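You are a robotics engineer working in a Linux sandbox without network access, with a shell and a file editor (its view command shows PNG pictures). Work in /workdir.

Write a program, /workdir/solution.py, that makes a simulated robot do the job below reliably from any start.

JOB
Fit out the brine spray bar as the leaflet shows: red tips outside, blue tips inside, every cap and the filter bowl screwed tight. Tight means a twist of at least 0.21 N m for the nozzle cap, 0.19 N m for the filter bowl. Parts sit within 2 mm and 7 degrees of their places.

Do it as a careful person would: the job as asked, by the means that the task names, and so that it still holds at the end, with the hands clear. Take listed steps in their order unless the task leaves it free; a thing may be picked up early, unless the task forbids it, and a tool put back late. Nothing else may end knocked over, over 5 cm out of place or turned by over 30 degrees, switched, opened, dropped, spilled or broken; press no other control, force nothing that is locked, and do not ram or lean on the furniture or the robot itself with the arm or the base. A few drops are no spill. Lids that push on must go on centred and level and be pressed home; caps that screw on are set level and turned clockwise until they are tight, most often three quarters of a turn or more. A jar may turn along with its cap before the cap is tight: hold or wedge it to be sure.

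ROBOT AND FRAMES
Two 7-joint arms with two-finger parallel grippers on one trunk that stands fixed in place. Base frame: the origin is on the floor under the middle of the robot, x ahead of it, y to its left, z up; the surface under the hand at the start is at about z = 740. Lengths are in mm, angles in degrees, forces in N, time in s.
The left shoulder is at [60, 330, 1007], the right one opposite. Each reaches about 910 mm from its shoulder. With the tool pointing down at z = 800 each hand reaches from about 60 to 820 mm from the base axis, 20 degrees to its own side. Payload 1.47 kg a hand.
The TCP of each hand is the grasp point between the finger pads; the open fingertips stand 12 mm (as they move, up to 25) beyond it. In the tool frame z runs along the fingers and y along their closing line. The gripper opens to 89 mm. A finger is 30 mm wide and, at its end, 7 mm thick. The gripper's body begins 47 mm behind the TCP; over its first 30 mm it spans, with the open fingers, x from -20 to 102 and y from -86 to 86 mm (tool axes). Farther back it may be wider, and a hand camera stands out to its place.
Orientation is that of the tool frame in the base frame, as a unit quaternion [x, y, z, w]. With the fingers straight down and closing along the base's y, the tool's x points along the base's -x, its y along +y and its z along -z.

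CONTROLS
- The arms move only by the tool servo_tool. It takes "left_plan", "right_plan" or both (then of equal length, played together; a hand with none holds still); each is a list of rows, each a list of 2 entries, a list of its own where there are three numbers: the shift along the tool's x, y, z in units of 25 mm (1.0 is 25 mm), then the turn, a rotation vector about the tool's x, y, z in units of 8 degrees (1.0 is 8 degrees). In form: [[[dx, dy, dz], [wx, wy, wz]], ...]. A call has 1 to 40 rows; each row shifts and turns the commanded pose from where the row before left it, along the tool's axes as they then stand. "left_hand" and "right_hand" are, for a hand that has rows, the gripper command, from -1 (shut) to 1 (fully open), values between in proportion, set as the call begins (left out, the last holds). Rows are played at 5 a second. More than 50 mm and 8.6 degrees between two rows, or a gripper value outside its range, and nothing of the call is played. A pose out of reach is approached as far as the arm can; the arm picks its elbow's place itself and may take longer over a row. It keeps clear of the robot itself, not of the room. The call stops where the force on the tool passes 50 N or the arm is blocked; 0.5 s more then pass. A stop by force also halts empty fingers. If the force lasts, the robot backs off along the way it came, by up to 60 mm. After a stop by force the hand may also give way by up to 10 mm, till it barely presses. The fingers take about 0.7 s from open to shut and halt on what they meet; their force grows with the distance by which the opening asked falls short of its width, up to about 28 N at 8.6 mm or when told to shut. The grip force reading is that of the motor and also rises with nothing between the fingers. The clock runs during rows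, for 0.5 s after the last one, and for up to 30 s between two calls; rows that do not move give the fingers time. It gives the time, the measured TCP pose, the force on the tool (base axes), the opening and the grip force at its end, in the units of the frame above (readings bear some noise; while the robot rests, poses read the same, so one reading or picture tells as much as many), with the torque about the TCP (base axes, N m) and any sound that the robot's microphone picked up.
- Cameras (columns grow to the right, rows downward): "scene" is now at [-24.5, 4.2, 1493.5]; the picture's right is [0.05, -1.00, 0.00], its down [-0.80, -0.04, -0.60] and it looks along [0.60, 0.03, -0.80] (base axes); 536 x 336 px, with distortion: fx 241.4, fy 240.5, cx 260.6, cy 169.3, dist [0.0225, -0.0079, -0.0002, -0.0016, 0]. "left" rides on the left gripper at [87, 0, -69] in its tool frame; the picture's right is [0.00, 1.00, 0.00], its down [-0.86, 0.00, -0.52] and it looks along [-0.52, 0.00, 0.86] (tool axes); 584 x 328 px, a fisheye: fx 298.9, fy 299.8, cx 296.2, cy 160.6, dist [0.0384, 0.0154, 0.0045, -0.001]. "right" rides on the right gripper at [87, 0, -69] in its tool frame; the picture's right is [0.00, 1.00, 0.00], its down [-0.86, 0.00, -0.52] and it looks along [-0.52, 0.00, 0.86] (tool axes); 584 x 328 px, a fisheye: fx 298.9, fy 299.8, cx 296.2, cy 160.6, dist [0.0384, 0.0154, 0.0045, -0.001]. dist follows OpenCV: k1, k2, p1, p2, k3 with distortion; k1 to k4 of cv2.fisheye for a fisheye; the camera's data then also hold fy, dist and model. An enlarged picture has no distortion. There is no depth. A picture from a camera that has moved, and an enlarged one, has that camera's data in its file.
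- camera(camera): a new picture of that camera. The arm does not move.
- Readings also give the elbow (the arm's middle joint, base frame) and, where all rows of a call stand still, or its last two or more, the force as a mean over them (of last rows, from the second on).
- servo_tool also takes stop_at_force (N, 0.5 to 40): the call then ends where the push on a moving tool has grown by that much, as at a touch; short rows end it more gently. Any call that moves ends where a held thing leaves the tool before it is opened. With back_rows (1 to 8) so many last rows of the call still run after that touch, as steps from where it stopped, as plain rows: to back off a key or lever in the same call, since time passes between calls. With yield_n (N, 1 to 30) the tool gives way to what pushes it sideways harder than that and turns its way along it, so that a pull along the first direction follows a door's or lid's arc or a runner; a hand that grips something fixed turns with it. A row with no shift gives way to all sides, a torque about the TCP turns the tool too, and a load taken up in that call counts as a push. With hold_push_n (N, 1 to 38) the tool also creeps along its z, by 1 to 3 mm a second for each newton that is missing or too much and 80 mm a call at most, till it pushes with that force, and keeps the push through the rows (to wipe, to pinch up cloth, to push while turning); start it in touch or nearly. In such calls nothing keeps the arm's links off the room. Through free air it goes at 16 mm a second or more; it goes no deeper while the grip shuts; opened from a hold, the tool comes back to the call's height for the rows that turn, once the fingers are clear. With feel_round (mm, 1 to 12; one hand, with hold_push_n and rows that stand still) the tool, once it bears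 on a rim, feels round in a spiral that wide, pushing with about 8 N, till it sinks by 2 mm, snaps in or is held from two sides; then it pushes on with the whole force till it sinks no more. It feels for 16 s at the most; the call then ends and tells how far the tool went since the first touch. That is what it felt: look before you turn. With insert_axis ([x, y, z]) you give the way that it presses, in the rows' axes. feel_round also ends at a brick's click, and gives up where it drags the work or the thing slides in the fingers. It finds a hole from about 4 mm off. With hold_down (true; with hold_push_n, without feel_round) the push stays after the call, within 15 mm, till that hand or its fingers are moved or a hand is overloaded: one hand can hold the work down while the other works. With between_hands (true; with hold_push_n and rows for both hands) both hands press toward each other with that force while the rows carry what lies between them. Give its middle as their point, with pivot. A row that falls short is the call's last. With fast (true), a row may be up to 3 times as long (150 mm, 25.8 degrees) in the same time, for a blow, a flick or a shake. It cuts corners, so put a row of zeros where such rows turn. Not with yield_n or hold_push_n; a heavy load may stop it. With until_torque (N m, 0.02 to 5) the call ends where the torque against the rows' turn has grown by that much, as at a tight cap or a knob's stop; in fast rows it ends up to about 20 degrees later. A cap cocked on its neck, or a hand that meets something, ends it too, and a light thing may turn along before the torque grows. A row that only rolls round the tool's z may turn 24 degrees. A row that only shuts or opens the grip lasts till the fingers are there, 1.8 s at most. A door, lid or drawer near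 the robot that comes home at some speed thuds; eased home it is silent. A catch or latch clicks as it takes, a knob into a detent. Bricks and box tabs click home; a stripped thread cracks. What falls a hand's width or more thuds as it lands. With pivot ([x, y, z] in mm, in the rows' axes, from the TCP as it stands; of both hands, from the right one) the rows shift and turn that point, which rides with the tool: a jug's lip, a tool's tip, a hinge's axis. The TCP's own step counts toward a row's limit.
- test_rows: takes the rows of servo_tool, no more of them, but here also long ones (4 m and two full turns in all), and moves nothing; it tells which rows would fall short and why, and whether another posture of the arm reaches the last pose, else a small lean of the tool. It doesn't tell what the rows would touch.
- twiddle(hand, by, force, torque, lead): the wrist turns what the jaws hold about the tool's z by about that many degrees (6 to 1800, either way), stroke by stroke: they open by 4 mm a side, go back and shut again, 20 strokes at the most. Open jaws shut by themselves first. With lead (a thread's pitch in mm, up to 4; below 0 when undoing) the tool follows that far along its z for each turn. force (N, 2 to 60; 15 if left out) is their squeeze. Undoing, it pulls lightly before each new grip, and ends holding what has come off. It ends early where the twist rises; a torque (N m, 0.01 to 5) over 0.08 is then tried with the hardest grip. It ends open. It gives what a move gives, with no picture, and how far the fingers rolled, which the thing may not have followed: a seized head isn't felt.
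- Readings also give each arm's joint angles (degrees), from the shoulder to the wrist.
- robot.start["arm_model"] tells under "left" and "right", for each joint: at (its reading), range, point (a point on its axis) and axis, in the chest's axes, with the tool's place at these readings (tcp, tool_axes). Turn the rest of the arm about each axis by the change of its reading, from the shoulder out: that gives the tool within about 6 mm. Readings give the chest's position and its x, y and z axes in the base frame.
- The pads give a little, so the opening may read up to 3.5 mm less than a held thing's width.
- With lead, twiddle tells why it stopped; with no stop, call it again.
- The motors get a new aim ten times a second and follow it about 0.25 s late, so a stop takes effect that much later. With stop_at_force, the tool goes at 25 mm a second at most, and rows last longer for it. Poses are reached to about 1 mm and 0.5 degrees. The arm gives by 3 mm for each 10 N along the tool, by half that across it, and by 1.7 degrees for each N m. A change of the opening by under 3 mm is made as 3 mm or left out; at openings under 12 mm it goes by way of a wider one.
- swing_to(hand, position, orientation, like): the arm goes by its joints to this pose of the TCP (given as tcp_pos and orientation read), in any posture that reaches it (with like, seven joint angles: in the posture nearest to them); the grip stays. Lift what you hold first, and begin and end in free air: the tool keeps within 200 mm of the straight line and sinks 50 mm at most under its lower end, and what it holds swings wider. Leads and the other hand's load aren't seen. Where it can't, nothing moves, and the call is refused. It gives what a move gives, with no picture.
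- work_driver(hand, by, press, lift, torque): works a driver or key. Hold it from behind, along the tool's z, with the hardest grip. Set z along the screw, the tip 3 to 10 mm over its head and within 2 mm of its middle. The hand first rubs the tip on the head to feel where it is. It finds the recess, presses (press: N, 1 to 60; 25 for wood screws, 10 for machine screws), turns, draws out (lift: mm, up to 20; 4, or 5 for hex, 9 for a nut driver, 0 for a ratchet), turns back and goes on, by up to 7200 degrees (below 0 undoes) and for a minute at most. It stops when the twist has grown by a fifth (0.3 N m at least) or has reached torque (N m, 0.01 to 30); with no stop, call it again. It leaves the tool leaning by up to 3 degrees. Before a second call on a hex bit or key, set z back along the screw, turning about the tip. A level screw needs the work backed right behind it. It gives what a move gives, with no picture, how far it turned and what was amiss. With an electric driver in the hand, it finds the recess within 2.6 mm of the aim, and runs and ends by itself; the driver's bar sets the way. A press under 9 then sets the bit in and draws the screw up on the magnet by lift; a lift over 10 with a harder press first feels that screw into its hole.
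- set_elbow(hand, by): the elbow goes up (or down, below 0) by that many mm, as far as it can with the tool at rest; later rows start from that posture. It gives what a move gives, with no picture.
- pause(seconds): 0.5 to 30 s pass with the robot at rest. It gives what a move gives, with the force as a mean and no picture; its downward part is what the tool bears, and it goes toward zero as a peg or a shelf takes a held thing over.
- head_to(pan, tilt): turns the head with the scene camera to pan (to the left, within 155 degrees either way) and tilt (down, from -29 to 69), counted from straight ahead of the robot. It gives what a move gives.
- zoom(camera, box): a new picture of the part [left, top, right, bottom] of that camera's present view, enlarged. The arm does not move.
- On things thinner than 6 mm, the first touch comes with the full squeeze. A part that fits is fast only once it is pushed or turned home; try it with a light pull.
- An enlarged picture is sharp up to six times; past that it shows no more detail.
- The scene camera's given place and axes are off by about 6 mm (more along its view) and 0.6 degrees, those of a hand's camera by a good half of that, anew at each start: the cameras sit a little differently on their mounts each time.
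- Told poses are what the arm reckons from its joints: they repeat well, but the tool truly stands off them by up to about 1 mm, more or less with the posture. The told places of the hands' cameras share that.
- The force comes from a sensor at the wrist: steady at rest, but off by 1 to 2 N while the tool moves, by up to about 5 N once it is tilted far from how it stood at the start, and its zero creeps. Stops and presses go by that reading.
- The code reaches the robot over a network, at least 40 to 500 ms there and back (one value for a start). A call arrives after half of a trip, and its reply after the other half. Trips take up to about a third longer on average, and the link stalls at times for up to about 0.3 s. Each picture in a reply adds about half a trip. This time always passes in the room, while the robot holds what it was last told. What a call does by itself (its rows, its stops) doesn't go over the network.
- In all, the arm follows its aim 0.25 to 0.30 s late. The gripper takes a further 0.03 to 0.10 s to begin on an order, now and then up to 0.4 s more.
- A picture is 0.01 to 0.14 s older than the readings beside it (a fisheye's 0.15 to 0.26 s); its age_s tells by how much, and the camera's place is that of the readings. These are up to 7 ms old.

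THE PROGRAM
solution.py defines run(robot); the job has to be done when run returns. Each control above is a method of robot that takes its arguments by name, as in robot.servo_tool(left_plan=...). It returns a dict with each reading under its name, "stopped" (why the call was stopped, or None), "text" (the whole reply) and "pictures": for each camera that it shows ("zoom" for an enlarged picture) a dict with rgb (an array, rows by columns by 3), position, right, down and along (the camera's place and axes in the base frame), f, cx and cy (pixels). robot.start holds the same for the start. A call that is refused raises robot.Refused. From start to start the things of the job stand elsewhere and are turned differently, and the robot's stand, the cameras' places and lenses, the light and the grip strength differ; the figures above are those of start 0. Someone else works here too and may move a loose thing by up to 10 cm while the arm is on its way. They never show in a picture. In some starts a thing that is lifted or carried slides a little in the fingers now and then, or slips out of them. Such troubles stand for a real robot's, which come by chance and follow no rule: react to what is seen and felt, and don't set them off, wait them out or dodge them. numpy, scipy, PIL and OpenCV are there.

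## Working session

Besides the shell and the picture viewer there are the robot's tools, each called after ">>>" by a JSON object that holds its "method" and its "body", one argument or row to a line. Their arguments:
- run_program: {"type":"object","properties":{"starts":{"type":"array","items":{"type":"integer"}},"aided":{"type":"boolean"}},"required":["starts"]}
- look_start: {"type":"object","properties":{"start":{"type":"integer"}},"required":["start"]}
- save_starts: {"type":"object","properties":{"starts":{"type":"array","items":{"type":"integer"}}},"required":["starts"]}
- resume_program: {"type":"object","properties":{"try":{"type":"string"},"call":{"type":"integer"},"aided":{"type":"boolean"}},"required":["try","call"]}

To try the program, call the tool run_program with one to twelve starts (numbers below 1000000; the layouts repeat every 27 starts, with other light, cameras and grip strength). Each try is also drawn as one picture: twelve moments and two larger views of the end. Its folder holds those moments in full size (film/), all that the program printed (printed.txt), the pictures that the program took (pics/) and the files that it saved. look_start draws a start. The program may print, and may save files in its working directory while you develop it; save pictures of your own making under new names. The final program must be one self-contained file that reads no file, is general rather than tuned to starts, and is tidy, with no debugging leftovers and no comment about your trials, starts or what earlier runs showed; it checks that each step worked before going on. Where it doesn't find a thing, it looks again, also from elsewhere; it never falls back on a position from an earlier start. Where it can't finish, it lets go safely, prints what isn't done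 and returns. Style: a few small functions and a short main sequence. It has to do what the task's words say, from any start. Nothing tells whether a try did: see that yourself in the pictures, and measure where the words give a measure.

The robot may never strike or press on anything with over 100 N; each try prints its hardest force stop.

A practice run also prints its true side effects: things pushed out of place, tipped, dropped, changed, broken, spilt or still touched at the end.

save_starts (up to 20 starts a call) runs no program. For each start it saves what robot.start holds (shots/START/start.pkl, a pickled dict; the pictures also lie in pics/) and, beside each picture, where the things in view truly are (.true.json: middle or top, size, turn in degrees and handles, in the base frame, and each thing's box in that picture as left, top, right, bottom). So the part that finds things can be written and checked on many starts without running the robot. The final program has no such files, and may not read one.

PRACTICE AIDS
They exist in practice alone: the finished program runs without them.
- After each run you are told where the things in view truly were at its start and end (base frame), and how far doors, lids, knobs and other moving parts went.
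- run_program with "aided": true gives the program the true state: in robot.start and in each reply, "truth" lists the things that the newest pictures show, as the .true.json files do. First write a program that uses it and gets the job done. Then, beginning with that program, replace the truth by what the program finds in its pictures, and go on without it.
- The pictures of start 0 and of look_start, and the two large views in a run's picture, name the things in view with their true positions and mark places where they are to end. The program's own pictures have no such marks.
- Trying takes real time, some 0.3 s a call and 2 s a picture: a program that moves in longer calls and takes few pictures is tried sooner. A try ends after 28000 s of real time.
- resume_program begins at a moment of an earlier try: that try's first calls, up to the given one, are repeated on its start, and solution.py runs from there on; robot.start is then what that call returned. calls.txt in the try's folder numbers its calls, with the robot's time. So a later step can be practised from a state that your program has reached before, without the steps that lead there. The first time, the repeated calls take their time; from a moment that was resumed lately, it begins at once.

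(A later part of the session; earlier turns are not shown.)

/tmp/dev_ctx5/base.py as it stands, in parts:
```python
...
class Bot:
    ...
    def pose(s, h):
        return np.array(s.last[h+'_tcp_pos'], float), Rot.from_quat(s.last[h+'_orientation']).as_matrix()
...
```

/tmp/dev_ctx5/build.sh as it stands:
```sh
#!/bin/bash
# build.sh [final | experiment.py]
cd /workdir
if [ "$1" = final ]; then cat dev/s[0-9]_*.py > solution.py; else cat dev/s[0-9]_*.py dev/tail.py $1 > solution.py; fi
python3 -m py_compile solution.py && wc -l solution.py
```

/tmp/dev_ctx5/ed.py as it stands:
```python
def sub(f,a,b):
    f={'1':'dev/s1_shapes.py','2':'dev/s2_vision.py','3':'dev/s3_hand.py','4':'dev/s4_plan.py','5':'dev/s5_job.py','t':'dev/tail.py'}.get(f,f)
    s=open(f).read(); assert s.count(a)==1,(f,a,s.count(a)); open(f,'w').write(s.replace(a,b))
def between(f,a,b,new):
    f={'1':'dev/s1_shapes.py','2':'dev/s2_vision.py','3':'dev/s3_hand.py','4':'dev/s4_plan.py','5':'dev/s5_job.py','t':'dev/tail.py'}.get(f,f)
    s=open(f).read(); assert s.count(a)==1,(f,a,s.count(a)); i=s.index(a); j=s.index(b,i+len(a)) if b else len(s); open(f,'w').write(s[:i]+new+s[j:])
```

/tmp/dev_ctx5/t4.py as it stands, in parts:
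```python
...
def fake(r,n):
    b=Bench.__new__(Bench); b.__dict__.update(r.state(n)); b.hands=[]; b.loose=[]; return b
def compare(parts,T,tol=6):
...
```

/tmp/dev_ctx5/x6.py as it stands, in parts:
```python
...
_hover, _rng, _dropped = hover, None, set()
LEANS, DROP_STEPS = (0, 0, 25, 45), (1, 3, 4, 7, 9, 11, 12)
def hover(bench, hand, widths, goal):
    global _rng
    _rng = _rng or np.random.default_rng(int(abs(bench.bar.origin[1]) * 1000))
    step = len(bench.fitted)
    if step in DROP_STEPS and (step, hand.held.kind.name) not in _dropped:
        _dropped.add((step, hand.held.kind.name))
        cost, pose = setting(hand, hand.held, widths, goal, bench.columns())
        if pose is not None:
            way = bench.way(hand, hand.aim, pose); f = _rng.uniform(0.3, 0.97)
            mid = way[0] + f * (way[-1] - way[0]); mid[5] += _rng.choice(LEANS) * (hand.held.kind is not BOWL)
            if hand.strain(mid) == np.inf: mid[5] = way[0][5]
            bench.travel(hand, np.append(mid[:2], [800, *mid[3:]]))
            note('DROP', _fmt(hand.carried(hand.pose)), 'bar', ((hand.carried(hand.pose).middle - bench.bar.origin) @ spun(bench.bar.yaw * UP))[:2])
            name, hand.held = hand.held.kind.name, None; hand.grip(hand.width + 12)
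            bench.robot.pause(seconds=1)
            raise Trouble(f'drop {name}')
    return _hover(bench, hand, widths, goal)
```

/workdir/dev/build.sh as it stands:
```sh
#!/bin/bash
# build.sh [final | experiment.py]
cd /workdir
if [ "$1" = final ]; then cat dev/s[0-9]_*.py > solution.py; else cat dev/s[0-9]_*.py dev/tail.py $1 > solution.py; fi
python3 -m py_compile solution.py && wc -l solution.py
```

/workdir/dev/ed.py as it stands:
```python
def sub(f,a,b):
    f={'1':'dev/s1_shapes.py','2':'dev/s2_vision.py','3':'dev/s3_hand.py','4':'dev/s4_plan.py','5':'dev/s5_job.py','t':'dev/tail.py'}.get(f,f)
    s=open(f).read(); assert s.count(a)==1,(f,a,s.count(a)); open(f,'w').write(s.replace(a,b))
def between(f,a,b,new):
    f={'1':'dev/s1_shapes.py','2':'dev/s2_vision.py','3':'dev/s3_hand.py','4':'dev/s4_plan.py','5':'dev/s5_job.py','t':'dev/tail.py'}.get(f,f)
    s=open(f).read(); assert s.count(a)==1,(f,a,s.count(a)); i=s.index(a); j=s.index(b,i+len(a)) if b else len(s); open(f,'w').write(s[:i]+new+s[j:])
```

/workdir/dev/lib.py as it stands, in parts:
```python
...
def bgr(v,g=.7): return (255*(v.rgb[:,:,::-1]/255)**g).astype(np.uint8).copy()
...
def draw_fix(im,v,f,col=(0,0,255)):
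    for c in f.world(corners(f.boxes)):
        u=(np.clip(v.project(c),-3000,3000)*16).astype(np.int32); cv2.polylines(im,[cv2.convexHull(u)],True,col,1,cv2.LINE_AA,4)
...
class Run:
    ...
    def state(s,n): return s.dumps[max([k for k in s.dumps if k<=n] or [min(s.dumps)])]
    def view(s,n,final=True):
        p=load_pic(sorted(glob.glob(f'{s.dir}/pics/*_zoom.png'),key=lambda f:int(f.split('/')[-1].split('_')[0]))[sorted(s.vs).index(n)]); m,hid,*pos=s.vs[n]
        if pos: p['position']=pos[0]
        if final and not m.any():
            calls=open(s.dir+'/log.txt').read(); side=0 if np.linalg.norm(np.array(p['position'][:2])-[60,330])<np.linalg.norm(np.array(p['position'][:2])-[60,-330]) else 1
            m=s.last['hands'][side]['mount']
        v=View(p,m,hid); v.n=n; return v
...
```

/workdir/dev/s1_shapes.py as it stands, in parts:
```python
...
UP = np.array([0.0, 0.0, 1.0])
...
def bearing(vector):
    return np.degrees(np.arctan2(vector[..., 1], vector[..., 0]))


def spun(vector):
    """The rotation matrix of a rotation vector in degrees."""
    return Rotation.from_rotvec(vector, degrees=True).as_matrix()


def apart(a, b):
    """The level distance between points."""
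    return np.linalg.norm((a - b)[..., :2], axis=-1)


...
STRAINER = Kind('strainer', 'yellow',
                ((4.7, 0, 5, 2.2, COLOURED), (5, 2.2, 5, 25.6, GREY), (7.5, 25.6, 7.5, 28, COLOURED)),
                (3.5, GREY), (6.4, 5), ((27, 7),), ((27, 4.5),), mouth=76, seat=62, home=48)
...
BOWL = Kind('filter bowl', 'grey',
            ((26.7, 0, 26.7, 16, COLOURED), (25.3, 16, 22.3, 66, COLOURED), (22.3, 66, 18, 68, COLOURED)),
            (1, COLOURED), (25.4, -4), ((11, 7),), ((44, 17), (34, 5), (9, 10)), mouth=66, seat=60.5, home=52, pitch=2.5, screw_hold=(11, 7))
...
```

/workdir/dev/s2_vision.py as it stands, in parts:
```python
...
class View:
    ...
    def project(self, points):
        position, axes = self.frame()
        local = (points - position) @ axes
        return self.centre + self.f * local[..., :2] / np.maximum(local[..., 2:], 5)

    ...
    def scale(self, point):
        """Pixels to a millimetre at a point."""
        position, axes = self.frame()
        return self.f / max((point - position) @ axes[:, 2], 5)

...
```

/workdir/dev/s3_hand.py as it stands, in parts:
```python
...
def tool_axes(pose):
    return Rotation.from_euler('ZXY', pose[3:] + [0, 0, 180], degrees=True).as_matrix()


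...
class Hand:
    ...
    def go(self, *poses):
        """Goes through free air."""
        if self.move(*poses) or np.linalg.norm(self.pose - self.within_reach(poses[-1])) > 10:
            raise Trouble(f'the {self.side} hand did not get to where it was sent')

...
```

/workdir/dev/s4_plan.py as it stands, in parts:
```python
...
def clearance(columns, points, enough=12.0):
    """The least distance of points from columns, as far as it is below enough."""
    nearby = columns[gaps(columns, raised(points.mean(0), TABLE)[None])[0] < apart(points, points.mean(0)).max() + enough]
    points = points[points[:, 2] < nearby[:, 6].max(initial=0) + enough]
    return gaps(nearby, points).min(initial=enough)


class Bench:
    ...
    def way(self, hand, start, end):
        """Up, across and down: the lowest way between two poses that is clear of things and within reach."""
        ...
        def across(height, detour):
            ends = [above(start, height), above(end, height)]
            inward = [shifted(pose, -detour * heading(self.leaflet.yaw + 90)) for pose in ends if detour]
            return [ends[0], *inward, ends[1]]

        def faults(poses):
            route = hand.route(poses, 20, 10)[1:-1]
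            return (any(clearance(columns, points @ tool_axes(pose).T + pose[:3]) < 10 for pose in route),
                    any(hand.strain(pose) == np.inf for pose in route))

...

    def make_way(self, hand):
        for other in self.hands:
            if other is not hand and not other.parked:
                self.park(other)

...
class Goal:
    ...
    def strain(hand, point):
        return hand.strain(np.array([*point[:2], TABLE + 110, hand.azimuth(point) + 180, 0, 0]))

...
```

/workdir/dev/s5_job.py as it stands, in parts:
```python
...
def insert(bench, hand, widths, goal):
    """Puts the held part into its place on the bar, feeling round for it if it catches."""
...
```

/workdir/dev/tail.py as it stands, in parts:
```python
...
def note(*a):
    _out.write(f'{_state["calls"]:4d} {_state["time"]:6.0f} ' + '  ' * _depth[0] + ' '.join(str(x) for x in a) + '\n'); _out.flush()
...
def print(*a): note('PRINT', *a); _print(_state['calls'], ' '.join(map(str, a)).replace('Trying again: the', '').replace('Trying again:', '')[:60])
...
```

```bash
cd /workdir; sed -i 's/b.hands=\[\]; b.loose=\[\]; return b/b.hands=[type("H",(),dict(h,held=None))() for h in b.hands]; b.loose=[]; return b/' dev/t4.py; python3 dev/t4.py '025_*' '021_*' 2>&1 | cut -c1-200; dev/build.sh dev/x6.py
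```

```text
0 14 4s []
1 14 3s []
2 14 3s []
3 13 3s ['MISS filter screen [562.0, 92.0]']
4 12 4s ['MISS tip strainer [395.0, 24.0]', 'BAD blue spray tip [412.0, -85.0] e2 t96 b-91/150.0', 'MISS tip strainer [352.0, 152.0]', 'BAD blue spray tip [419.0, -121.0] e6 t96 b179/-1.0', 'BAD red s
5 14 4s ['BAD red spray tip [458.0, 124.0] e6 t0 b-64/-176.0']
6 14 3s ['BAD filter bowl [505.0, 180.0] e10 t94 b14/12.0', 'EXTRA blue tip [ 741. -193.] t0 s0.51']
7 14 3s []
12 14 3s ['BAD blue spray tip [473.0, -304.0] e8 t0 b-82/-170.0', 'EXTRA strainer [ 749. -339.] t0 s0.78']
13 14 4s []
14 14 3s ['BAD blue spray tip [452.0, -79.0] e3 t96 b-54/142.0', 'EXTRA strainer [722. -15.] t180 s0.43']
16 14 3s []
19 14 3s ['BAD filter bowl [294.0, -13.0] e20 t94 b122/-59.0']
4 12 4s ['MISS tip strainer [395.0, 24.0]', 'BAD blue spray tip [412.0, -85.0] e1 t96 b-100/150.0', 'MISS tip strainer [352.0, 152.0]', 'BAD red spray tip [242.0, -30.0] e11 t0 b-96/110.0', 'BAD nozzl
6 14 3s ['BAD filter bowl [505.0, 180.0] e15 t94 b-177/12.0', 'EXTRA blue tip [ 741. -193.] t0 s0.53']
9 14 3s []
1480 solution.py
```

```bash
cd /workdir; cat > /tmp/e.py <<'EOF'
import sys; sys.path.insert(0,'dev')
from ed import *
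between('4', "        def faults(poses):", "    def make_way(", '''        def faults(poses, margin=0):
            route, wider = hand.route(poses, 20, 10)[1:-1], columns + [0, 0, 0, 0, 0, margin, 0]
            return (any(clearance(wider, points @ tool_axes(pose).T + pose[:3]) < 10 for pose in route),
                    any(hand.strain(pose) == np.inf for pose in route))

        if hand.held and self.leaflet and not any(faults(across(40, 0), 15)):
            return across(40, 0)
        ways = [across(*choice) for choice in product((115, 150), (0, 80, 160)) if self.leaflet] + [across(285, 0)]
        return next((way for way in ways if not any(faults(way))), None) or min(ways[::-1], key=faults)

''')
between('dev/x6.py', "            way = bench.way(", "            note('DROP'", '''            way = bench.way(hand, hand.aim, pose); route = hand.route(way, 10, 3); mid = route[int(len(route) * _rng.uniform(0, 0.999))].copy()
            hand.go(way[0]); hand.go(*way[1:-1][:0], mid)
            if mid[2] > 850:
                mid[5] += _rng.choice(LEANS) * (hand.held.kind is not BOWL)
                if hand.strain(mid) < np.inf and mid[5] < 64: hand.go(mid)
''')
sub('dev/x6.py', "(1, 3, 4, 7, 9, 11, 12)", "(1, 3, 4, 7, 9, 11, 12, 13)")
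EOF
python3 /tmp/e.py; dev/build.sh dev/x6.py
```

```text
1482 solution.py
```

>>> {"method": "run_program", "body": {
  "starts": [8,10,11,15,17,18]
}}

```text
start 8: the program ran to its end; ended at 894 s after 404 calls; force stops 0; side effects: none; picture: runs/026_start8/film.png
truly, at the start (base frame, mm): tip strainer middle [513.0, 43.0, 754.0], turned -92.0 degrees; red spray tip middle [690.0, -317.0, 749.0], turned 18.0 degrees; tip strainer middle [820.0, 146.0, 754.0], turned 4.0 degrees; blue spray tip middle [579.0, -413.0, 749.0], turned -12.0 degrees; tip strainer middle [532.0, 168.0, 754.0], turned -146.0 degrees; blue spray tip middle [771.0, -77.0, 749.0], turned 64.0 degrees; tip strainer middle [645.0, -28.0, 754.0], turned 22.0 degrees; red spray tip middle [758.0, -408.0, 749.0], turned -155.0 degrees; filter screen middle [579.0, -51.0, 770.0], turned 134.0 degrees; nozzle cap middle [607.0, 346.0, 748.0], turned -158.0 degrees; nozzle cap middle [552.0, 321.0, 748.0], turned -169.0 degrees; nozzle cap middle [646.0, -157.0, 748.0], turned 142.0 degrees; nozzle cap middle [747.0, -292.0, 748.0], turned -93.0 degrees; filter bowl middle [528.0, -144.0, 765.0], turned 162.0 degrees; strainer block middle [590.0, 120.0, 749.0], turned -90.0 degrees
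truly, at the end (base frame, mm): tip strainer middle [700.0, -135.0, 802.0], turned -97.0 degrees; red spray tip middle [690.0, -317.0, 749.0], turned 18.0 degrees; tip strainer middle [739.0, 101.0, 746.0], turned -2.0 degrees; blue spray tip middle [579.0, -413.0, 749.0], turned -12.0 degrees; tip strainer middle [700.0, 25.0, 802.0], turned -162.0 degrees; blue spray tip middle [771.0, -77.0, 749.0], turned 64.0 degrees; tip strainer middle [700.0, -55.0, 802.0], turned 25.0 degrees; red spray tip middle [758.0, -408.0, 749.0], turned -155.0 degrees; filter screen middle [579.0, -51.0, 770.0], turned 134.0 degrees; nozzle cap middle [607.0, 346.0, 748.0], turned -158.0 degrees; nozzle cap middle [552.0, 321.0, 748.0], turned -169.0 degrees; nozzle cap middle [646.0, -157.0, 748.0], turned 142.0 degrees; nozzle cap middle [747.0, -292.0, 748.0], turned -93.0 degrees; filter bowl middle [528.0, -144.0, 765.0], turned 162.0 degrees
139  drop strainer.
216  no way was found to take the strainer.
232  no way was found to take the strainer.
248  no way was found to take the strainer.
264  no way was found to take the strainer.
280  no way was found to take the strainer.
296  no way was found to take the strainer.
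315  no way was found to take the strainer.
332  no way was found to take the strainer.
348  no way was found to take the strainer.
364  no way was found to take the strainer.
382  no way was found to take the strainer.
400  no way was found to take the strainer.
400 Stopped: no way was found to take the strainer. Not done: st

start 10: the program ran to its end; ended at 960 s after 488 calls; force stops 0; side effects: none; picture: runs/026_start10/film.png
truly, at the start (base frame, mm): tip strainer middle [432.0, 383.0, 754.0], turned 149.0 degrees; red spray tip middle [329.0, -226.0, 749.0], turned 4.0 degrees; tip strainer middle [529.0, 67.0, 754.0], turned -33.0 degrees; blue spray tip middle [413.0, -101.0, 749.0], turned 13.0 degrees; tip strainer middle [541.0, 261.0, 754.0], turned -149.0 degrees; blue spray tip middle [320.0, -80.0, 749.0], turned 48.0 degrees; tip strainer middle [521.0, 322.0, 754.0], turned -92.0 degrees; red spray tip middle [450.0, -345.0, 749.0], turned -37.0 degrees; filter screen middle [526.0, -18.0, 770.0], turned -65.0 degrees; nozzle cap middle [239.0, 163.0, 748.0], turned -50.0 degrees; nozzle cap middle [233.0, 383.0, 748.0], turned 156.0 degrees; nozzle cap middle [384.0, -48.0, 748.0], turned 0.0 degrees; nozzle cap middle [533.0, -334.0, 748.0], turned 24.0 degrees; filter bowl middle [320.0, 62.0, 765.0], turned -3.0 degrees; strainer block middle [340.0, 220.0, 749.0], turned -90.0 degrees; leaflet middle [688.0, 1.0, 873.0], turned -83.0 degrees
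truly, at the end (base frame, mm): tip strainer middle [450.0, 125.0, 802.0], turned 140.0 degrees; red spray tip middle [329.0, -226.0, 749.0], turned 4.0 degrees; tip strainer middle [450.0, -35.0, 802.0], turned -88.0 degrees; blue spray tip middle [413.0, -101.0, 749.0], turned 13.0 degrees; tip strainer middle [450.0, 45.0, 802.0], turned -153.0 degrees; blue spray tip middle [320.0, -80.0, 749.0], turned 48.0 degrees; tip strainer middle [570.0, 100.0, 746.0], turned -168.0 degrees; red spray tip middle [450.0, -345.0, 749.0], turned -37.0 degrees; filter screen middle [526.0, -18.0, 770.0], turned -65.0 degrees; nozzle cap middle [239.0, 163.0, 748.0], turned -50.0 degrees; nozzle cap middle [233.0, 383.0, 748.0], turned 156.0 degrees; nozzle cap middle [384.0, -48.0, 748.0], turned 0.0 degrees; nozzle cap middle [533.0, -334.0, 748.0], turned 24.0 degrees; filter bowl middle [320.0, 62.0, 765.0], turned -3.0 degrees
180 The strainer left the fingers early; looking whether it fell
183  strainer does not sit in its place.
294  no way was found to take the strainer.
310  no way was found to take the strainer.
328  no way was found to take the strainer.
344  no way was found to take the strainer.
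360  no way was found to take the strainer.
382  strainer is no longer where it was.
397  no way was found to take the strainer.
413  no way was found to take the strainer.
429  no way was found to take the strainer.
445  no way was found to take the strainer.
462  no way was found to take the strainer.
484  strainer is no longer where it was.
484 Stopped: the strainer is no longer where it was. Not done: s

start 11: the program ran to its end; ended at 1119 s after 584 calls; force stops 0; side effects: none; picture: runs/026_start11/film.png
truly, at the start (base frame, mm): tip strainer middle [633.0, 267.0, 754.0], turned -168.0 degrees; red spray tip middle [650.0, 168.0, 749.0], turned -37.0 degrees; tip strainer middle [492.0, 154.0, 754.0], turned 160.0 degrees; blue spray tip middle [378.0, 21.0, 749.0], turned -159.0 degrees; tip strainer middle [380.0, -28.0, 754.0], turned 175.0 degrees; blue spray tip middle [388.0, -133.0, 749.0], turned -45.0 degrees; tip strainer middle [614.0, -199.0, 754.0], turned -14.0 degrees; red spray tip middle [322.0, 8.0, 749.0], turned -24.0 degrees; filter screen middle [616.0, 24.0, 770.0], turned 54.0 degrees; nozzle cap middle [547.0, 235.0, 748.0], turned 17.0 degrees; nozzle cap middle [367.0, 215.0, 748.0], turned -20.0 degrees; nozzle cap middle [481.0, -154.0, 748.0], turned -114.0 degrees; nozzle cap middle [499.0, -98.0, 748.0], turned -177.0 degrees; filter bowl middle [384.0, 343.0, 765.0], turned -72.0 degrees; strainer block middle [440.0, 170.0, 749.0], turned -90.0 degrees; leaflet middle [759.0, -78.0, 873.0], turned -92.0 degrees
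truly, at the end (base frame, mm): tip strainer middle [550.0, 75.0, 802.0], turned -170.0 degrees; red spray tip middle [650.0, 168.0, 749.0], turned -37.0 degrees; tip strainer middle [571.0, 16.0, 746.0], turned -118.0 degrees; blue spray tip middle [378.0, 21.0, 749.0], turned -159.0 degrees; tip strainer middle [550.0, -5.0, 802.0], turned 169.0 degrees; blue spray tip middle [388.0, -133.0, 749.0], turned -45.0 degrees; tip strainer middle [550.0, -85.0, 802.0], turned -6.0 degrees; red spray tip middle [322.0, 8.0, 749.0], turned -24.0 degrees; filter screen middle [650.0, 370.0, 770.0], turned 101.0 degrees; nozzle cap middle [547.0, 235.0, 748.0], turned 17.0 degrees; nozzle cap middle [367.0, 215.0, 748.0], turned -20.0 degrees; nozzle cap middle [481.0, -154.0, 748.0], turned -114.0 degrees; nozzle cap middle [499.0, -98.0, 748.0], turned -177.0 degrees; filter bowl middle [384.0, 343.0, 765.0], turned -72.0 degrees
133  strainer is not between the fingers.
208 The strainer left the fingers early; looking whether it fell
212  strainer does not sit in its place.
377  drop filter screen.
426  no way was found to take the strainer.
440  no way was found to take the strainer.
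456  no way was found to take the strainer.
473  no way was found to take the strainer.
491  no way was found to take the strainer.
508  no way was found to take the strainer.
531  strainer is no longer where it was.
546  no way was found to take the strainer.
563  no way was found to take the strainer.
580  no way was found to take the strainer.
580 Stopped: no way was found to take the strainer. Not done: st

start 15: the program ran to its end; ended at 1092 s after 522 calls; force stops 0; side effects: sb strainer3 is still touched; picture: runs/026_start15/film.png
truly, at the start (base frame, mm): tip strainer middle [573.0, 309.0, 754.0], turned 135.0 degrees; red spray tip middle [545.0, -2.0, 749.0], turned -113.0 degrees; tip strainer middle [510.0, -126.0, 754.0], turned 51.0 degrees; blue spray tip middle [422.0, 108.0, 749.0], turned -82.0 degrees; tip strainer middle [645.0, -53.0, 754.0], turned -139.0 degrees; blue spray tip middle [676.0, -102.0, 749.0], turned -86.0 degrees; tip strainer middle [365.0, 148.0, 754.0], turned 178.0 degrees; red spray tip middle [491.0, -70.0, 749.0], turned -85.0 degrees; filter screen middle [377.0, 307.0, 770.0], turned -45.0 degrees; nozzle cap middle [567.0, 202.0, 748.0], turned 17.0 degrees; nozzle cap middle [672.0, -5.0, 748.0], turned -164.0 degrees; nozzle cap middle [376.0, -256.0, 748.0], turned 98.0 degrees; nozzle cap middle [380.0, -79.0, 748.0], turned -2.0 degrees; filter bowl middle [674.0, 159.0, 765.0], turned -17.0 degrees; strainer block middle [490.0, 120.0, 749.0], turned -90.0 degrees; leaflet middle [837.0, -19.0, 873.0], turned -92.0 degrees
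truly, at the end (base frame, mm): tip strainer middle [600.0, 25.0, 802.0], turned 123.0 degrees; red spray tip middle [545.0, -2.0, 749.0], turned -113.0 degrees; tip strainer middle [600.0, -135.0, 802.0], turned 31.0 degrees; blue spray tip middle [422.0, 108.0, 749.0], turned -82.0 degrees; tip strainer middle [600.0, -55.0, 802.0], turned -164.0 degrees; blue spray tip middle [676.0, -102.0, 749.0], turned -86.0 degrees; tip strainer middle [524.0, -300.0, 868.0], turned 169.0 degrees; red spray tip middle [491.0, -70.0, 749.0], turned -85.0 degrees; filter screen middle [377.0, 307.0, 770.0], turned -45.0 degrees; nozzle cap middle [567.0, 202.0, 748.0], turned 17.0 degrees; nozzle cap middle [672.0, -5.0, 748.0], turned -164.0 degrees; nozzle cap middle [376.0, -256.0, 748.0], turned 98.0 degrees; nozzle cap middle [380.0, -79.0, 748.0], turned -2.0 degrees; filter bowl middle [674.0, 159.0, 765.0], turned -17.0 degrees; leaflet middle [837.0, -19.0, 873.0], turned -92.0 degrees
162 The strainer left the fingers early; looking whether it fell
165  strainer does not sit in its place.
190  fingers met something on the way to the strainer.
218  fingers met something on the way to the strainer.
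314  fingers did not shut on the strainer.
341  fingers met something on the way to the strainer.
369  fingers met something on the way to the strainer.
397  fingers met something on the way to the strainer.
434  fingers did not shut on the strainer.
473  drop strainer.
511  right hand did not get to where it was sent.
513  right hand did not get to where it was sent.
514  right hand did not get to where it was sent.
515  right hand did not get to where it was sent.
516  right hand did not get to where it was sent.
518  right hand did not get to where it was sent.
518 Stopped: the right hand did not get to where it was sent. No
522 The right hand is not clear: the right hand did not get to w

start 17: the program ran to its end; ended at 1020 s after 542 calls; force stops 0; side effects: none; picture: runs/026_start17/film.png
truly, at the start (base frame, mm): tip strainer middle [438.0, -27.0, 754.0], turned 107.0 degrees; red spray tip middle [516.0, -349.0, 749.0], turned -118.0 degrees; tip strainer middle [385.0, -91.0, 754.0], turned -56.0 degrees; blue spray tip middle [646.0, -179.0, 749.0], turned 146.0 degrees; tip strainer middle [350.0, 85.0, 754.0], turned 43.0 degrees; blue spray tip middle [443.0, -92.0, 749.0], turned 19.0 degrees; tip strainer middle [504.0, 114.0, 754.0], turned 109.0 degrees; red spray tip middle [422.0, -348.0, 749.0], turned -86.0 degrees; filter screen middle [428.0, -141.0, 770.0], turned -13.0 degrees; nozzle cap middle [367.0, 153.0, 748.0], turned -165.0 degrees; nozzle cap middle [358.0, 288.0, 748.0], turned 179.0 degrees; nozzle cap middle [324.0, -157.0, 748.0], turned -124.0 degrees; nozzle cap middle [520.0, -62.0, 748.0], turned -69.0 degrees; filter bowl middle [312.0, -32.0, 765.0], turned -22.0 degrees; strainer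 block middle [440.0, 70.0, 749.0], turned -90.0 degrees; leaflet middle [786.0, -198.0, 873.0], turned -94.0 degrees
truly, at the end (base frame, mm): tip strainer middle [670.0, -342.0, 746.0], turned -167.0 degrees; red spray tip middle [516.0, -349.0, 749.0], turned -118.0 degrees; tip strainer middle [550.0, -105.0, 802.0], turned -65.0 degrees; blue spray tip middle [646.0, -179.0, 749.0], turned 146.0 degrees; tip strainer middle [550.0, -185.0, 802.0], turned 49.0 degrees; blue spray tip middle [443.0, -92.0, 749.0], turned 19.0 degrees; tip strainer middle [550.0, -25.0, 802.0], turned 101.0 degrees; red spray tip middle [422.0, -348.0, 749.0], turned -86.0 degrees; filter screen middle [428.0, -141.0, 770.0], turned -13.0 degrees; nozzle cap middle [367.0, 153.0, 748.0], turned -165.0 degrees; nozzle cap middle [358.0, 288.0, 748.0], turned 179.0 degrees; nozzle cap middle [324.0, -157.0, 748.0], turned -124.0 degrees; nozzle cap middle [523.0, -62.0, 748.0], turned -70.0 degrees; filter bowl middle [312.0, -32.0, 765.0], turned -22.0 degrees
110  strainer is no longer where it was.
182 The strainer left the fingers early; looking whether it fell
185  strainer does not sit in its place.
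311  fingers met something on the way to the strainer.
366  drop strainer.
389  no way was found to take the strainer.
405  no way was found to take the strainer.
422  no way was found to take the strainer.
440  no way was found to take the strainer.
456  no way was found to take the strainer.
472  no way was found to take the strainer.
489  no way was found to take the strainer.
506  no way was found to take the strainer.
522  no way was found to take the strainer.
538  no way was found to take the strainer.
538 Stopped: no way was found to take the strainer. Not done: st

start 18: the program ran to its end; ended at 624 s after 396 calls; force stops 0; side effects: none; picture: runs/026_start18/film.png
truly, at the start (base frame, mm): tip strainer middle [478.0, 207.0, 754.0], turned 179.0 degrees; red spray tip middle [485.0, -308.0, 749.0], turned -83.0 degrees; tip strainer middle [560.0, 117.0, 754.0], turned 70.0 degrees; blue spray tip middle [457.0, -157.0, 749.0], turned 94.0 degrees; tip strainer middle [598.0, 217.0, 754.0], turned -133.0 degrees; blue spray tip middle [531.0, -89.0, 749.0], turned 50.0 degrees; tip strainer middle [491.0, -58.0, 754.0], turned 108.0 degrees; red spray tip middle [404.0, -215.0, 749.0], turned 7.0 degrees; filter screen middle [569.0, -180.0, 770.0], turned 126.0 degrees; nozzle cap middle [675.0, 270.0, 748.0], turned -59.0 degrees; nozzle cap middle [664.0, 79.0, 748.0], turned -21.0 degrees; nozzle cap middle [477.0, -107.0, 748.0], turned 50.0 degrees; nozzle cap middle [526.0, -369.0, 748.0], turned 64.0 degrees; filter bowl middle [375.0, 5.0, 765.0], turned 82.0 degrees; strainer block middle [490.0, 70.0, 749.0], turned -90.0 degrees; leaflet middle [850.0, -99.0, 873.0], turned -93.0 degrees
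truly, at the end (base frame, mm): tip strainer middle [600.0, -265.0, 802.0], turned 173.0 degrees; red spray tip middle [485.0, -308.0, 749.0], turned -83.0 degrees; tip strainer middle [600.0, -105.0, 802.0], turned 56.0 degrees; blue spray tip middle [457.0, -157.0, 749.0], turned 94.0 degrees; tip strainer middle [600.0, -25.0, 802.0], turned -128.0 degrees; blue spray tip middle [531.0, -89.0, 749.0], turned 50.0 degrees; tip strainer middle [600.0, -185.0, 802.0], turned 92.0 degrees; red spray tip middle [461.0, -130.0, 747.0], turned 79.0 degrees; filter screen middle [569.0, -180.0, 770.0], turned 126.0 degrees; nozzle cap middle [675.0, 270.0, 748.0], turned -59.0 degrees; nozzle cap middle [664.0, 79.0, 748.0], turned -21.0 degrees; nozzle cap middle [477.0, -107.0, 748.0], turned 50.0 degrees; nozzle cap middle [526.0, -369.0, 748.0], turned 64.0 degrees; filter bowl middle [375.0, 5.0, 765.0], turned 82.0 degrees; strainer block middle [490.0, 70.0, 749.0], turned -90.0 degrees; leaflet middle [850.0, -99.0, 873.0], turned -93.0 degrees
156 The strainer left the fingers early; looking whether it fell
159  strainer does not sit in its place.
293  drop strainer.
395 The red tip left the fingers early; looking whether it fell 
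penCV(4.12.0) /io/opencv/modules/imgproc/src/imgwarp.cpp:1703: error: (-215:Assertion failed) !_map1.empty() in function 'remap'
```

```bash
cd /workdir; tail -22 runs/026_start18/log.txt | grep -E "line|Error" | tail -4; W=210 dev/lg 026_start15 166 220 "place_fixture|elbow|detect|take_stock|grip|look_at" | head -14; echo ...; W=210 dev/lg 026_start15 296 316 "place_fixture|elbow|detect|take_stock|look_at" | tail -7;  W=420 dev/lg 026_start15 490 511 "place_fixture|detect|take_stock|look_at|refine" | tail -12
```

```text
  File "solution.py", line 1235, in inspect
  File "solution.py", line 1396, in g
  File "solution.py", line 418, in refine
  File "solution.py", line 278, in sample
 181 359 choose_grasp <strainer [550.75, -43.84, 746.4] t85.0 b-114 s0.68> 175 -> (G[right [540.8 -66.5 768.2 246.2 0. 60. ] rel217 (20, 15) held[-6.5 0. 32.4]], Goal[[599.8 -55.2] 175 0.0]) (1.3s)
 185 371 choose_grasp <strainer [549.02, -41.92, 746.4] t85.0 b-108 s0.71> 175 -> (G[right [540.9 -66.8 767.3 251.9 0. 64. ] rel223 (20, 15) held[-7.3 0. 32.7]], Goal[[599.8 -55.2] 175 0.0]) (1.5s)
 185 371 > take G[right [540.9 -66.8 767.3 251.9 0. 64. ] rel223 (20, 15) held[-7.3 0. 32.7]]
 190 386 stopped: in row 8 (right hand): the force on the tool changed by as much as 
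 190 386 ! take Trouble('the fingers met something on the way to the strainer')
 190 386 PRINT Trying again: the fingers met something on the way to the strainer.
 207 422 choose_grasp <strainer [547.59, -46.55, 746.4] t85.0 b-108 s0.59> 175 -> (G[right [539.6 -71.5 767.3 252.4 0. 64. ] rel224 (27, 15) held[-7.3 0. 32.7]], Goal[[599.8 -55.2] 175 0.0]) (1.1s)
 212 439 choose_grasp <strainer [549.14, -41.83, 746.4] t85.0 b-108 s0.71> 175 -> (G[right [540.9 -66.7 767.3 251.6 0. 64. ] rel223 (20, 15) held[-7.3 0. 32.7]], Goal[[599.8 -55.2] 175 0.0]) (1.4s)
 212 439 > take G[right [540.9 -66.7 767.3 251.6 0. 64. ] rel223 (20, 15) held[-7.3 0. 32.7]]
 218 456 stopped: in row 8 (right hand): the force on the tool changed by as much as 
 218 456 ! take Trouble('the fingers met something on the way to the strainer')
 218 456 PRINT Trying again: the fingers met something on the way to the strainer.
...
 309 623 refine V309 <strainer [548.79, -40.94, 746.4] t85.0 b-108 s0.76> -> <strainer [548.3, -41.64, 746.38] t85.0 b-108 s0.93> 
 309 623 refine V309 <strainer [548.3, -41.64, 746.38] t85.0 b-108 s0.93> -> <strainer [548.46, -41.26, 744.78] t85.0 b-108 s0.96> 
 311 626 stopped: in row 1 (right hand): the force on the tool changed by as much as 
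 311 626 settle [540. -66.5 767.3 251.6 0. 64. ] -> True at [540.8 -64.4 772.1 252. 0.5 63.7] w20.4 F[-1.1, 0.0, 0.8] Tz-0.27 q[100.2, 33.6, -162.4] e1206 
 312 628 grip 0 -> None w0.0 gf22.0 
 314 632 ! take Trouble('the fingers did not shut on the strainer')
 314 632 PRINT Trying again: the fingers did not shut on the strainer.
 491 1035 choose_grasp <strainer [552.9, -119.7, 746.4] t85.0 b-160 s0.45> 335 -> (G[right [529.6 -128.1 768.2 199.9 0. 60. ] rel177 (27, 15) held[-6.5 0. 32.4]], Goal[[600. -214.7] 335 0.0]) 
 495 1044 test_rows: right hand would fall short: row 7, 8 (row 7: the arm is stretched; short by 28.0 mm and 19.0 degrees; another posture of the arm reaches the last pose)
 496 1044 choose_grasp <strainer [551.54, -119.95, 746.4] t85.0 b-162 s0.72> 335 -> (G[right [527.9 -127.4 768.2 197.6 0. 60. ] rel174 (27, 15) held[-6.5 -0. 32.4]], Goal[[600. -214.7] 335 0.0]) 
 496 1044 > take G[right [527.9 -127.4 768.2 197.6 0. 60. ] rel174 (27, 15) held[-6.5 -0. 32.4]]
 497 1048 grip 27 -> None w27.4 gf0.1 
 506 1063 settle [527. -127.3 768.2 197.6 0. 60. ] -> None at [526.5 -126.8 768.3 197.6 -0.1 60. ] w27.4 F[-2.4, -0.1, -0.1] Tz-0.2 q[3.4, -67.2, 34.7] e1145 
 507 1065 grip 0 -> None w14.8 gf27.9 
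 509 1069 > insert right (27, 15) Goal[[600. -214.7] 335 0.0]
 511 1074 GO from [526.9 -127.2 883.3 197.6 -0. 60. ] to [606.8 -196.2 895.9 250. -0. -25. ] at [588.1 -178. 892.7 236.9 0.3 -4. ] w14.8 F[-2.2, -0.1, 0.3] Tz0.0 q[-127.4, -95.3, 125.9] e1073 time_s: 1074.5 left_tcp_pos: [205.9, 626.5, 1049.3] left_orientation: [0.849, 0.529, 0.0, 0.002] left_force: [0.5, 0.1, -0.4] left_torque: [-0.02, 0.07, -0.01] left_width: 0.0 left_grip_force: 20.7 left_joint angles: [-33.8, -32
 511 1074 ! insert Trouble('the right hand did not get to where it was sent')
 511 1074 PRINT Trying again: the right hand did not get to where it was sent.
 511 1074 > put_away right
```

```bash
cd /workdir; rm -f v/a.png; cat > /tmp/a.py <<'EOF'
import sys,re; sys.path.insert(0,'dev')
from t5 import *
ims=[]
for name,P in (('026_start8',[739,101]),('026_start10',[570,100]),('026_start11',[571,16]),('026_start17',[670,-342]),('026_start15',None)):
    r=Run(name); b=r.last
    if P is None:
        P=[p for p in r.state(175)['loose']+r.state(185)['loose'] if p.kind is STRAINER and p.tilt>30][0].middle[:2]; rng=(170,220)
    else: rng=(200,999)
    P=np.array([*P,746.]); best=None
    for n in [n for n in sorted(r.vs) if rng[0]<n<rng[1]][::-1][:60]:
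        v=r.view(n); u=v.project(P)
        if (60<u).all() and (u<520).all() and not v.blind[int(u[1]),int(u[0])] and v.scale(P)<4 and (best is None or v.scale(P)>best.scale(P)): best=v
    v=best; im=bgr(v,.9); draw_fix(im,v,b['leaflet']); u=v.project(P); k=380/(130*v.scale(P)); ims.append(cv2.warpAffine(im,np.array([[k,0,190-k*u[0]],[0,k,190-k*u[1]]]),(380,380)))
    L=b['leaflet']; print(name,v.n,'leaflet-frame',((P-L.origin)@spun(L.yaw*UP)).round(),[(p.middle.round(),round(p.tilt),round((bearing(p.axis)-b['bar'].yaw)%360)) for p in r.state(v.n+3)['loose'] if apart(p.middle,P)<30])
ims.append(ims[0]*0)
cv2.imwrite('v/a.png',np.vstack([np.hstack(ims[:3]),np.hstack(ims[3:])]))
EOF
python3 /tmp/a.py; grep -h -A12 '"leaflet"' shots/19/pics/*.true.json | tr -d ' \n' | cut -c1-400
```

```text
026_start8 272 leaflet-frame [-200. -150.    6.] [(array([738., 102., 746.]), 85, 179)]
026_start10 236 leaflet-frame [-117.   -9.    6.] [(array([570.,  99., 746.]), 85, 15)]
026_start11 352 leaflet-frame [-85. -96.   6.] [(array([570.,  14., 746.]), 85, 33)]
026_start17 389 leaflet-frame [154. -10.   6.] [(array([ 667., -342.,  746.]), 85, 198)]
026_start15 184 leaflet-frame [  31. -194.    6.] [(array([549., -42., 746.]), 85, 342)]
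{"time_s":0.0,"things":[{"name":"tipstrainer","centre":[459.0,66.0,754.0],"size":[15.0,15.0,28.0],"yaw":56.0,"tilt":0,"foot_top_z":[740.0,768.0],"box":[245,122,257,138]},{"name":"redspraytip","centre":[579.0,-38.0,749.0],"size":[15.0,15.0,18.0],"yaw":-168.0,"tilt":0,"foot_top_z":[740.0,758.0],"box":[195,186,204,198]},{"name":"tipstrainer","centre":[380.0,35.0,754.0],"size":[15.0,15.0,28.0],"yaw":-
```

View /workdir/v/a.png

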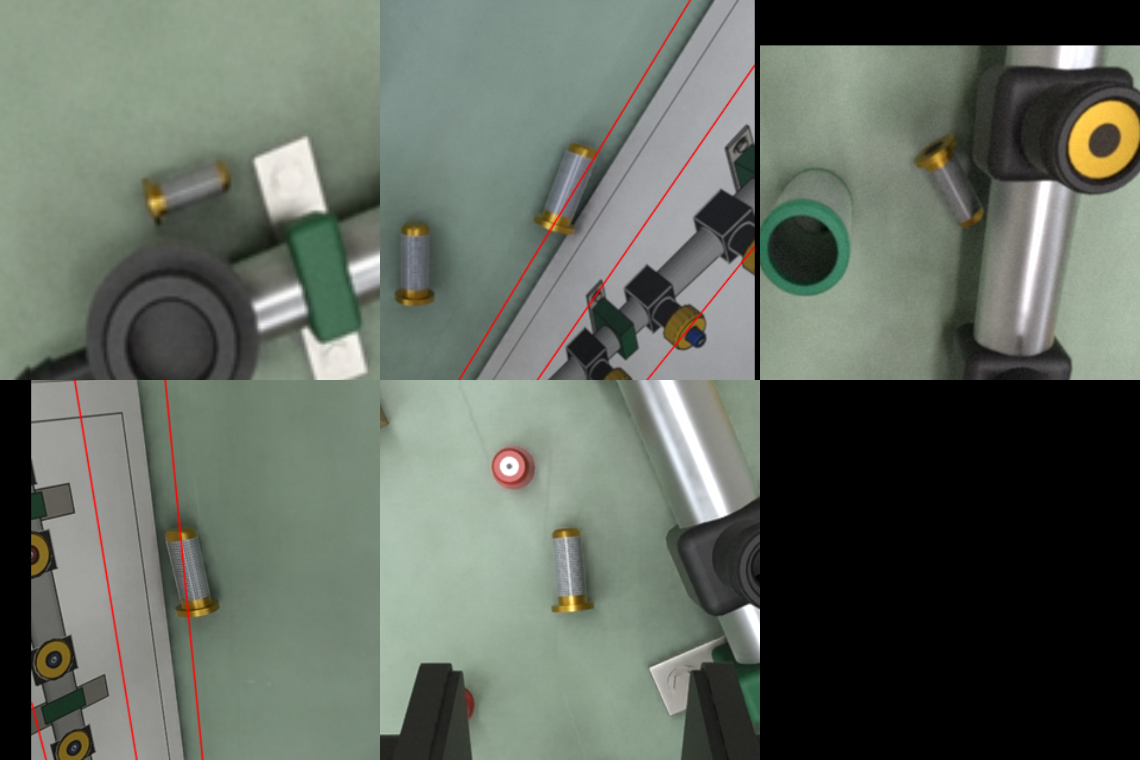

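```bash
cd /workdir; ls; ls dev; wc -l dev/s*.py; cat dev/build.sh; cat dev/ed.py
```

```text
__pycache__
dev
montage.py
pics
runs
shots
solution.py
start0
v
base.py
build.sh
c1.py
cam.py
e1.py
e10.py
e11.py
e2.py
e3.py
e4.py
e5.py
e6.py
e7.py
e8.py
e9.py
ed.py
exp.py
lg
lib.py
m1.py
m2.py
m3.py
m3b.py
m4.py
m5.py
m6.py
m7.py
m8.py
metro.py
mot.py
s1_shapes.py
s2_vision.py
s3_hand.py
s4_plan.py
s5_job.py
show.py
t1.py
t10.py
t11.py
t2.py
t3.py
t4.py
t5.py
t6.py
t7.py
t8.py
t9.py
tail.py
truths.py
x0.npy
x1.py
x2.py
x3.npy
x3b.npy
x4.py
x5.py
x6.py
  192 dev/s1_shapes.py
  352 dev/s2_vision.py
  178 dev/s3_hand.py
  270 dev/s4_plan.py
  375 dev/s5_job.py
   10 dev/show.py
 1377 total
#!/bin/bash
# build.sh [final | experiment.py]
cd /workdir
if [ "$1" = final ]; then cat dev/s[0-9]_*.py > solution.py; else cat dev/s[0-9]_*.py dev/tail.py $1 > solution.py; fi
python3 -m py_compile solution.py && wc -l solution.py
def sub(f,a,b):
    f={'1':'dev/s1_shapes.py','2':'dev/s2_vision.py','3':'dev/s3_hand.py','4':'dev/s4_plan.py','5':'dev/s5_job.py','t':'dev/tail.py'}.get(f,f)
    s=open(f).read(); assert s.count(a)==1,(f,a,s.count(a)); open(f,'w').write(s.replace(a,b))
def between(f,a,b,new):
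    f={'1':'dev/s1_shapes.py','2':'dev/s2_vision.py','3':'dev/s3_hand.py','4':'dev/s4_plan.py','5':'dev/s5_job.py','t':'dev/tail.py'}.get(f,f)
    s=open(f).read(); assert s.count(a)==1,(f,a,s.count(a)); i=s.index(a); j=s.index(b,i+len(a)) if b else len(s); open(f,'w').write(s[:i]+new+s[j:])
```

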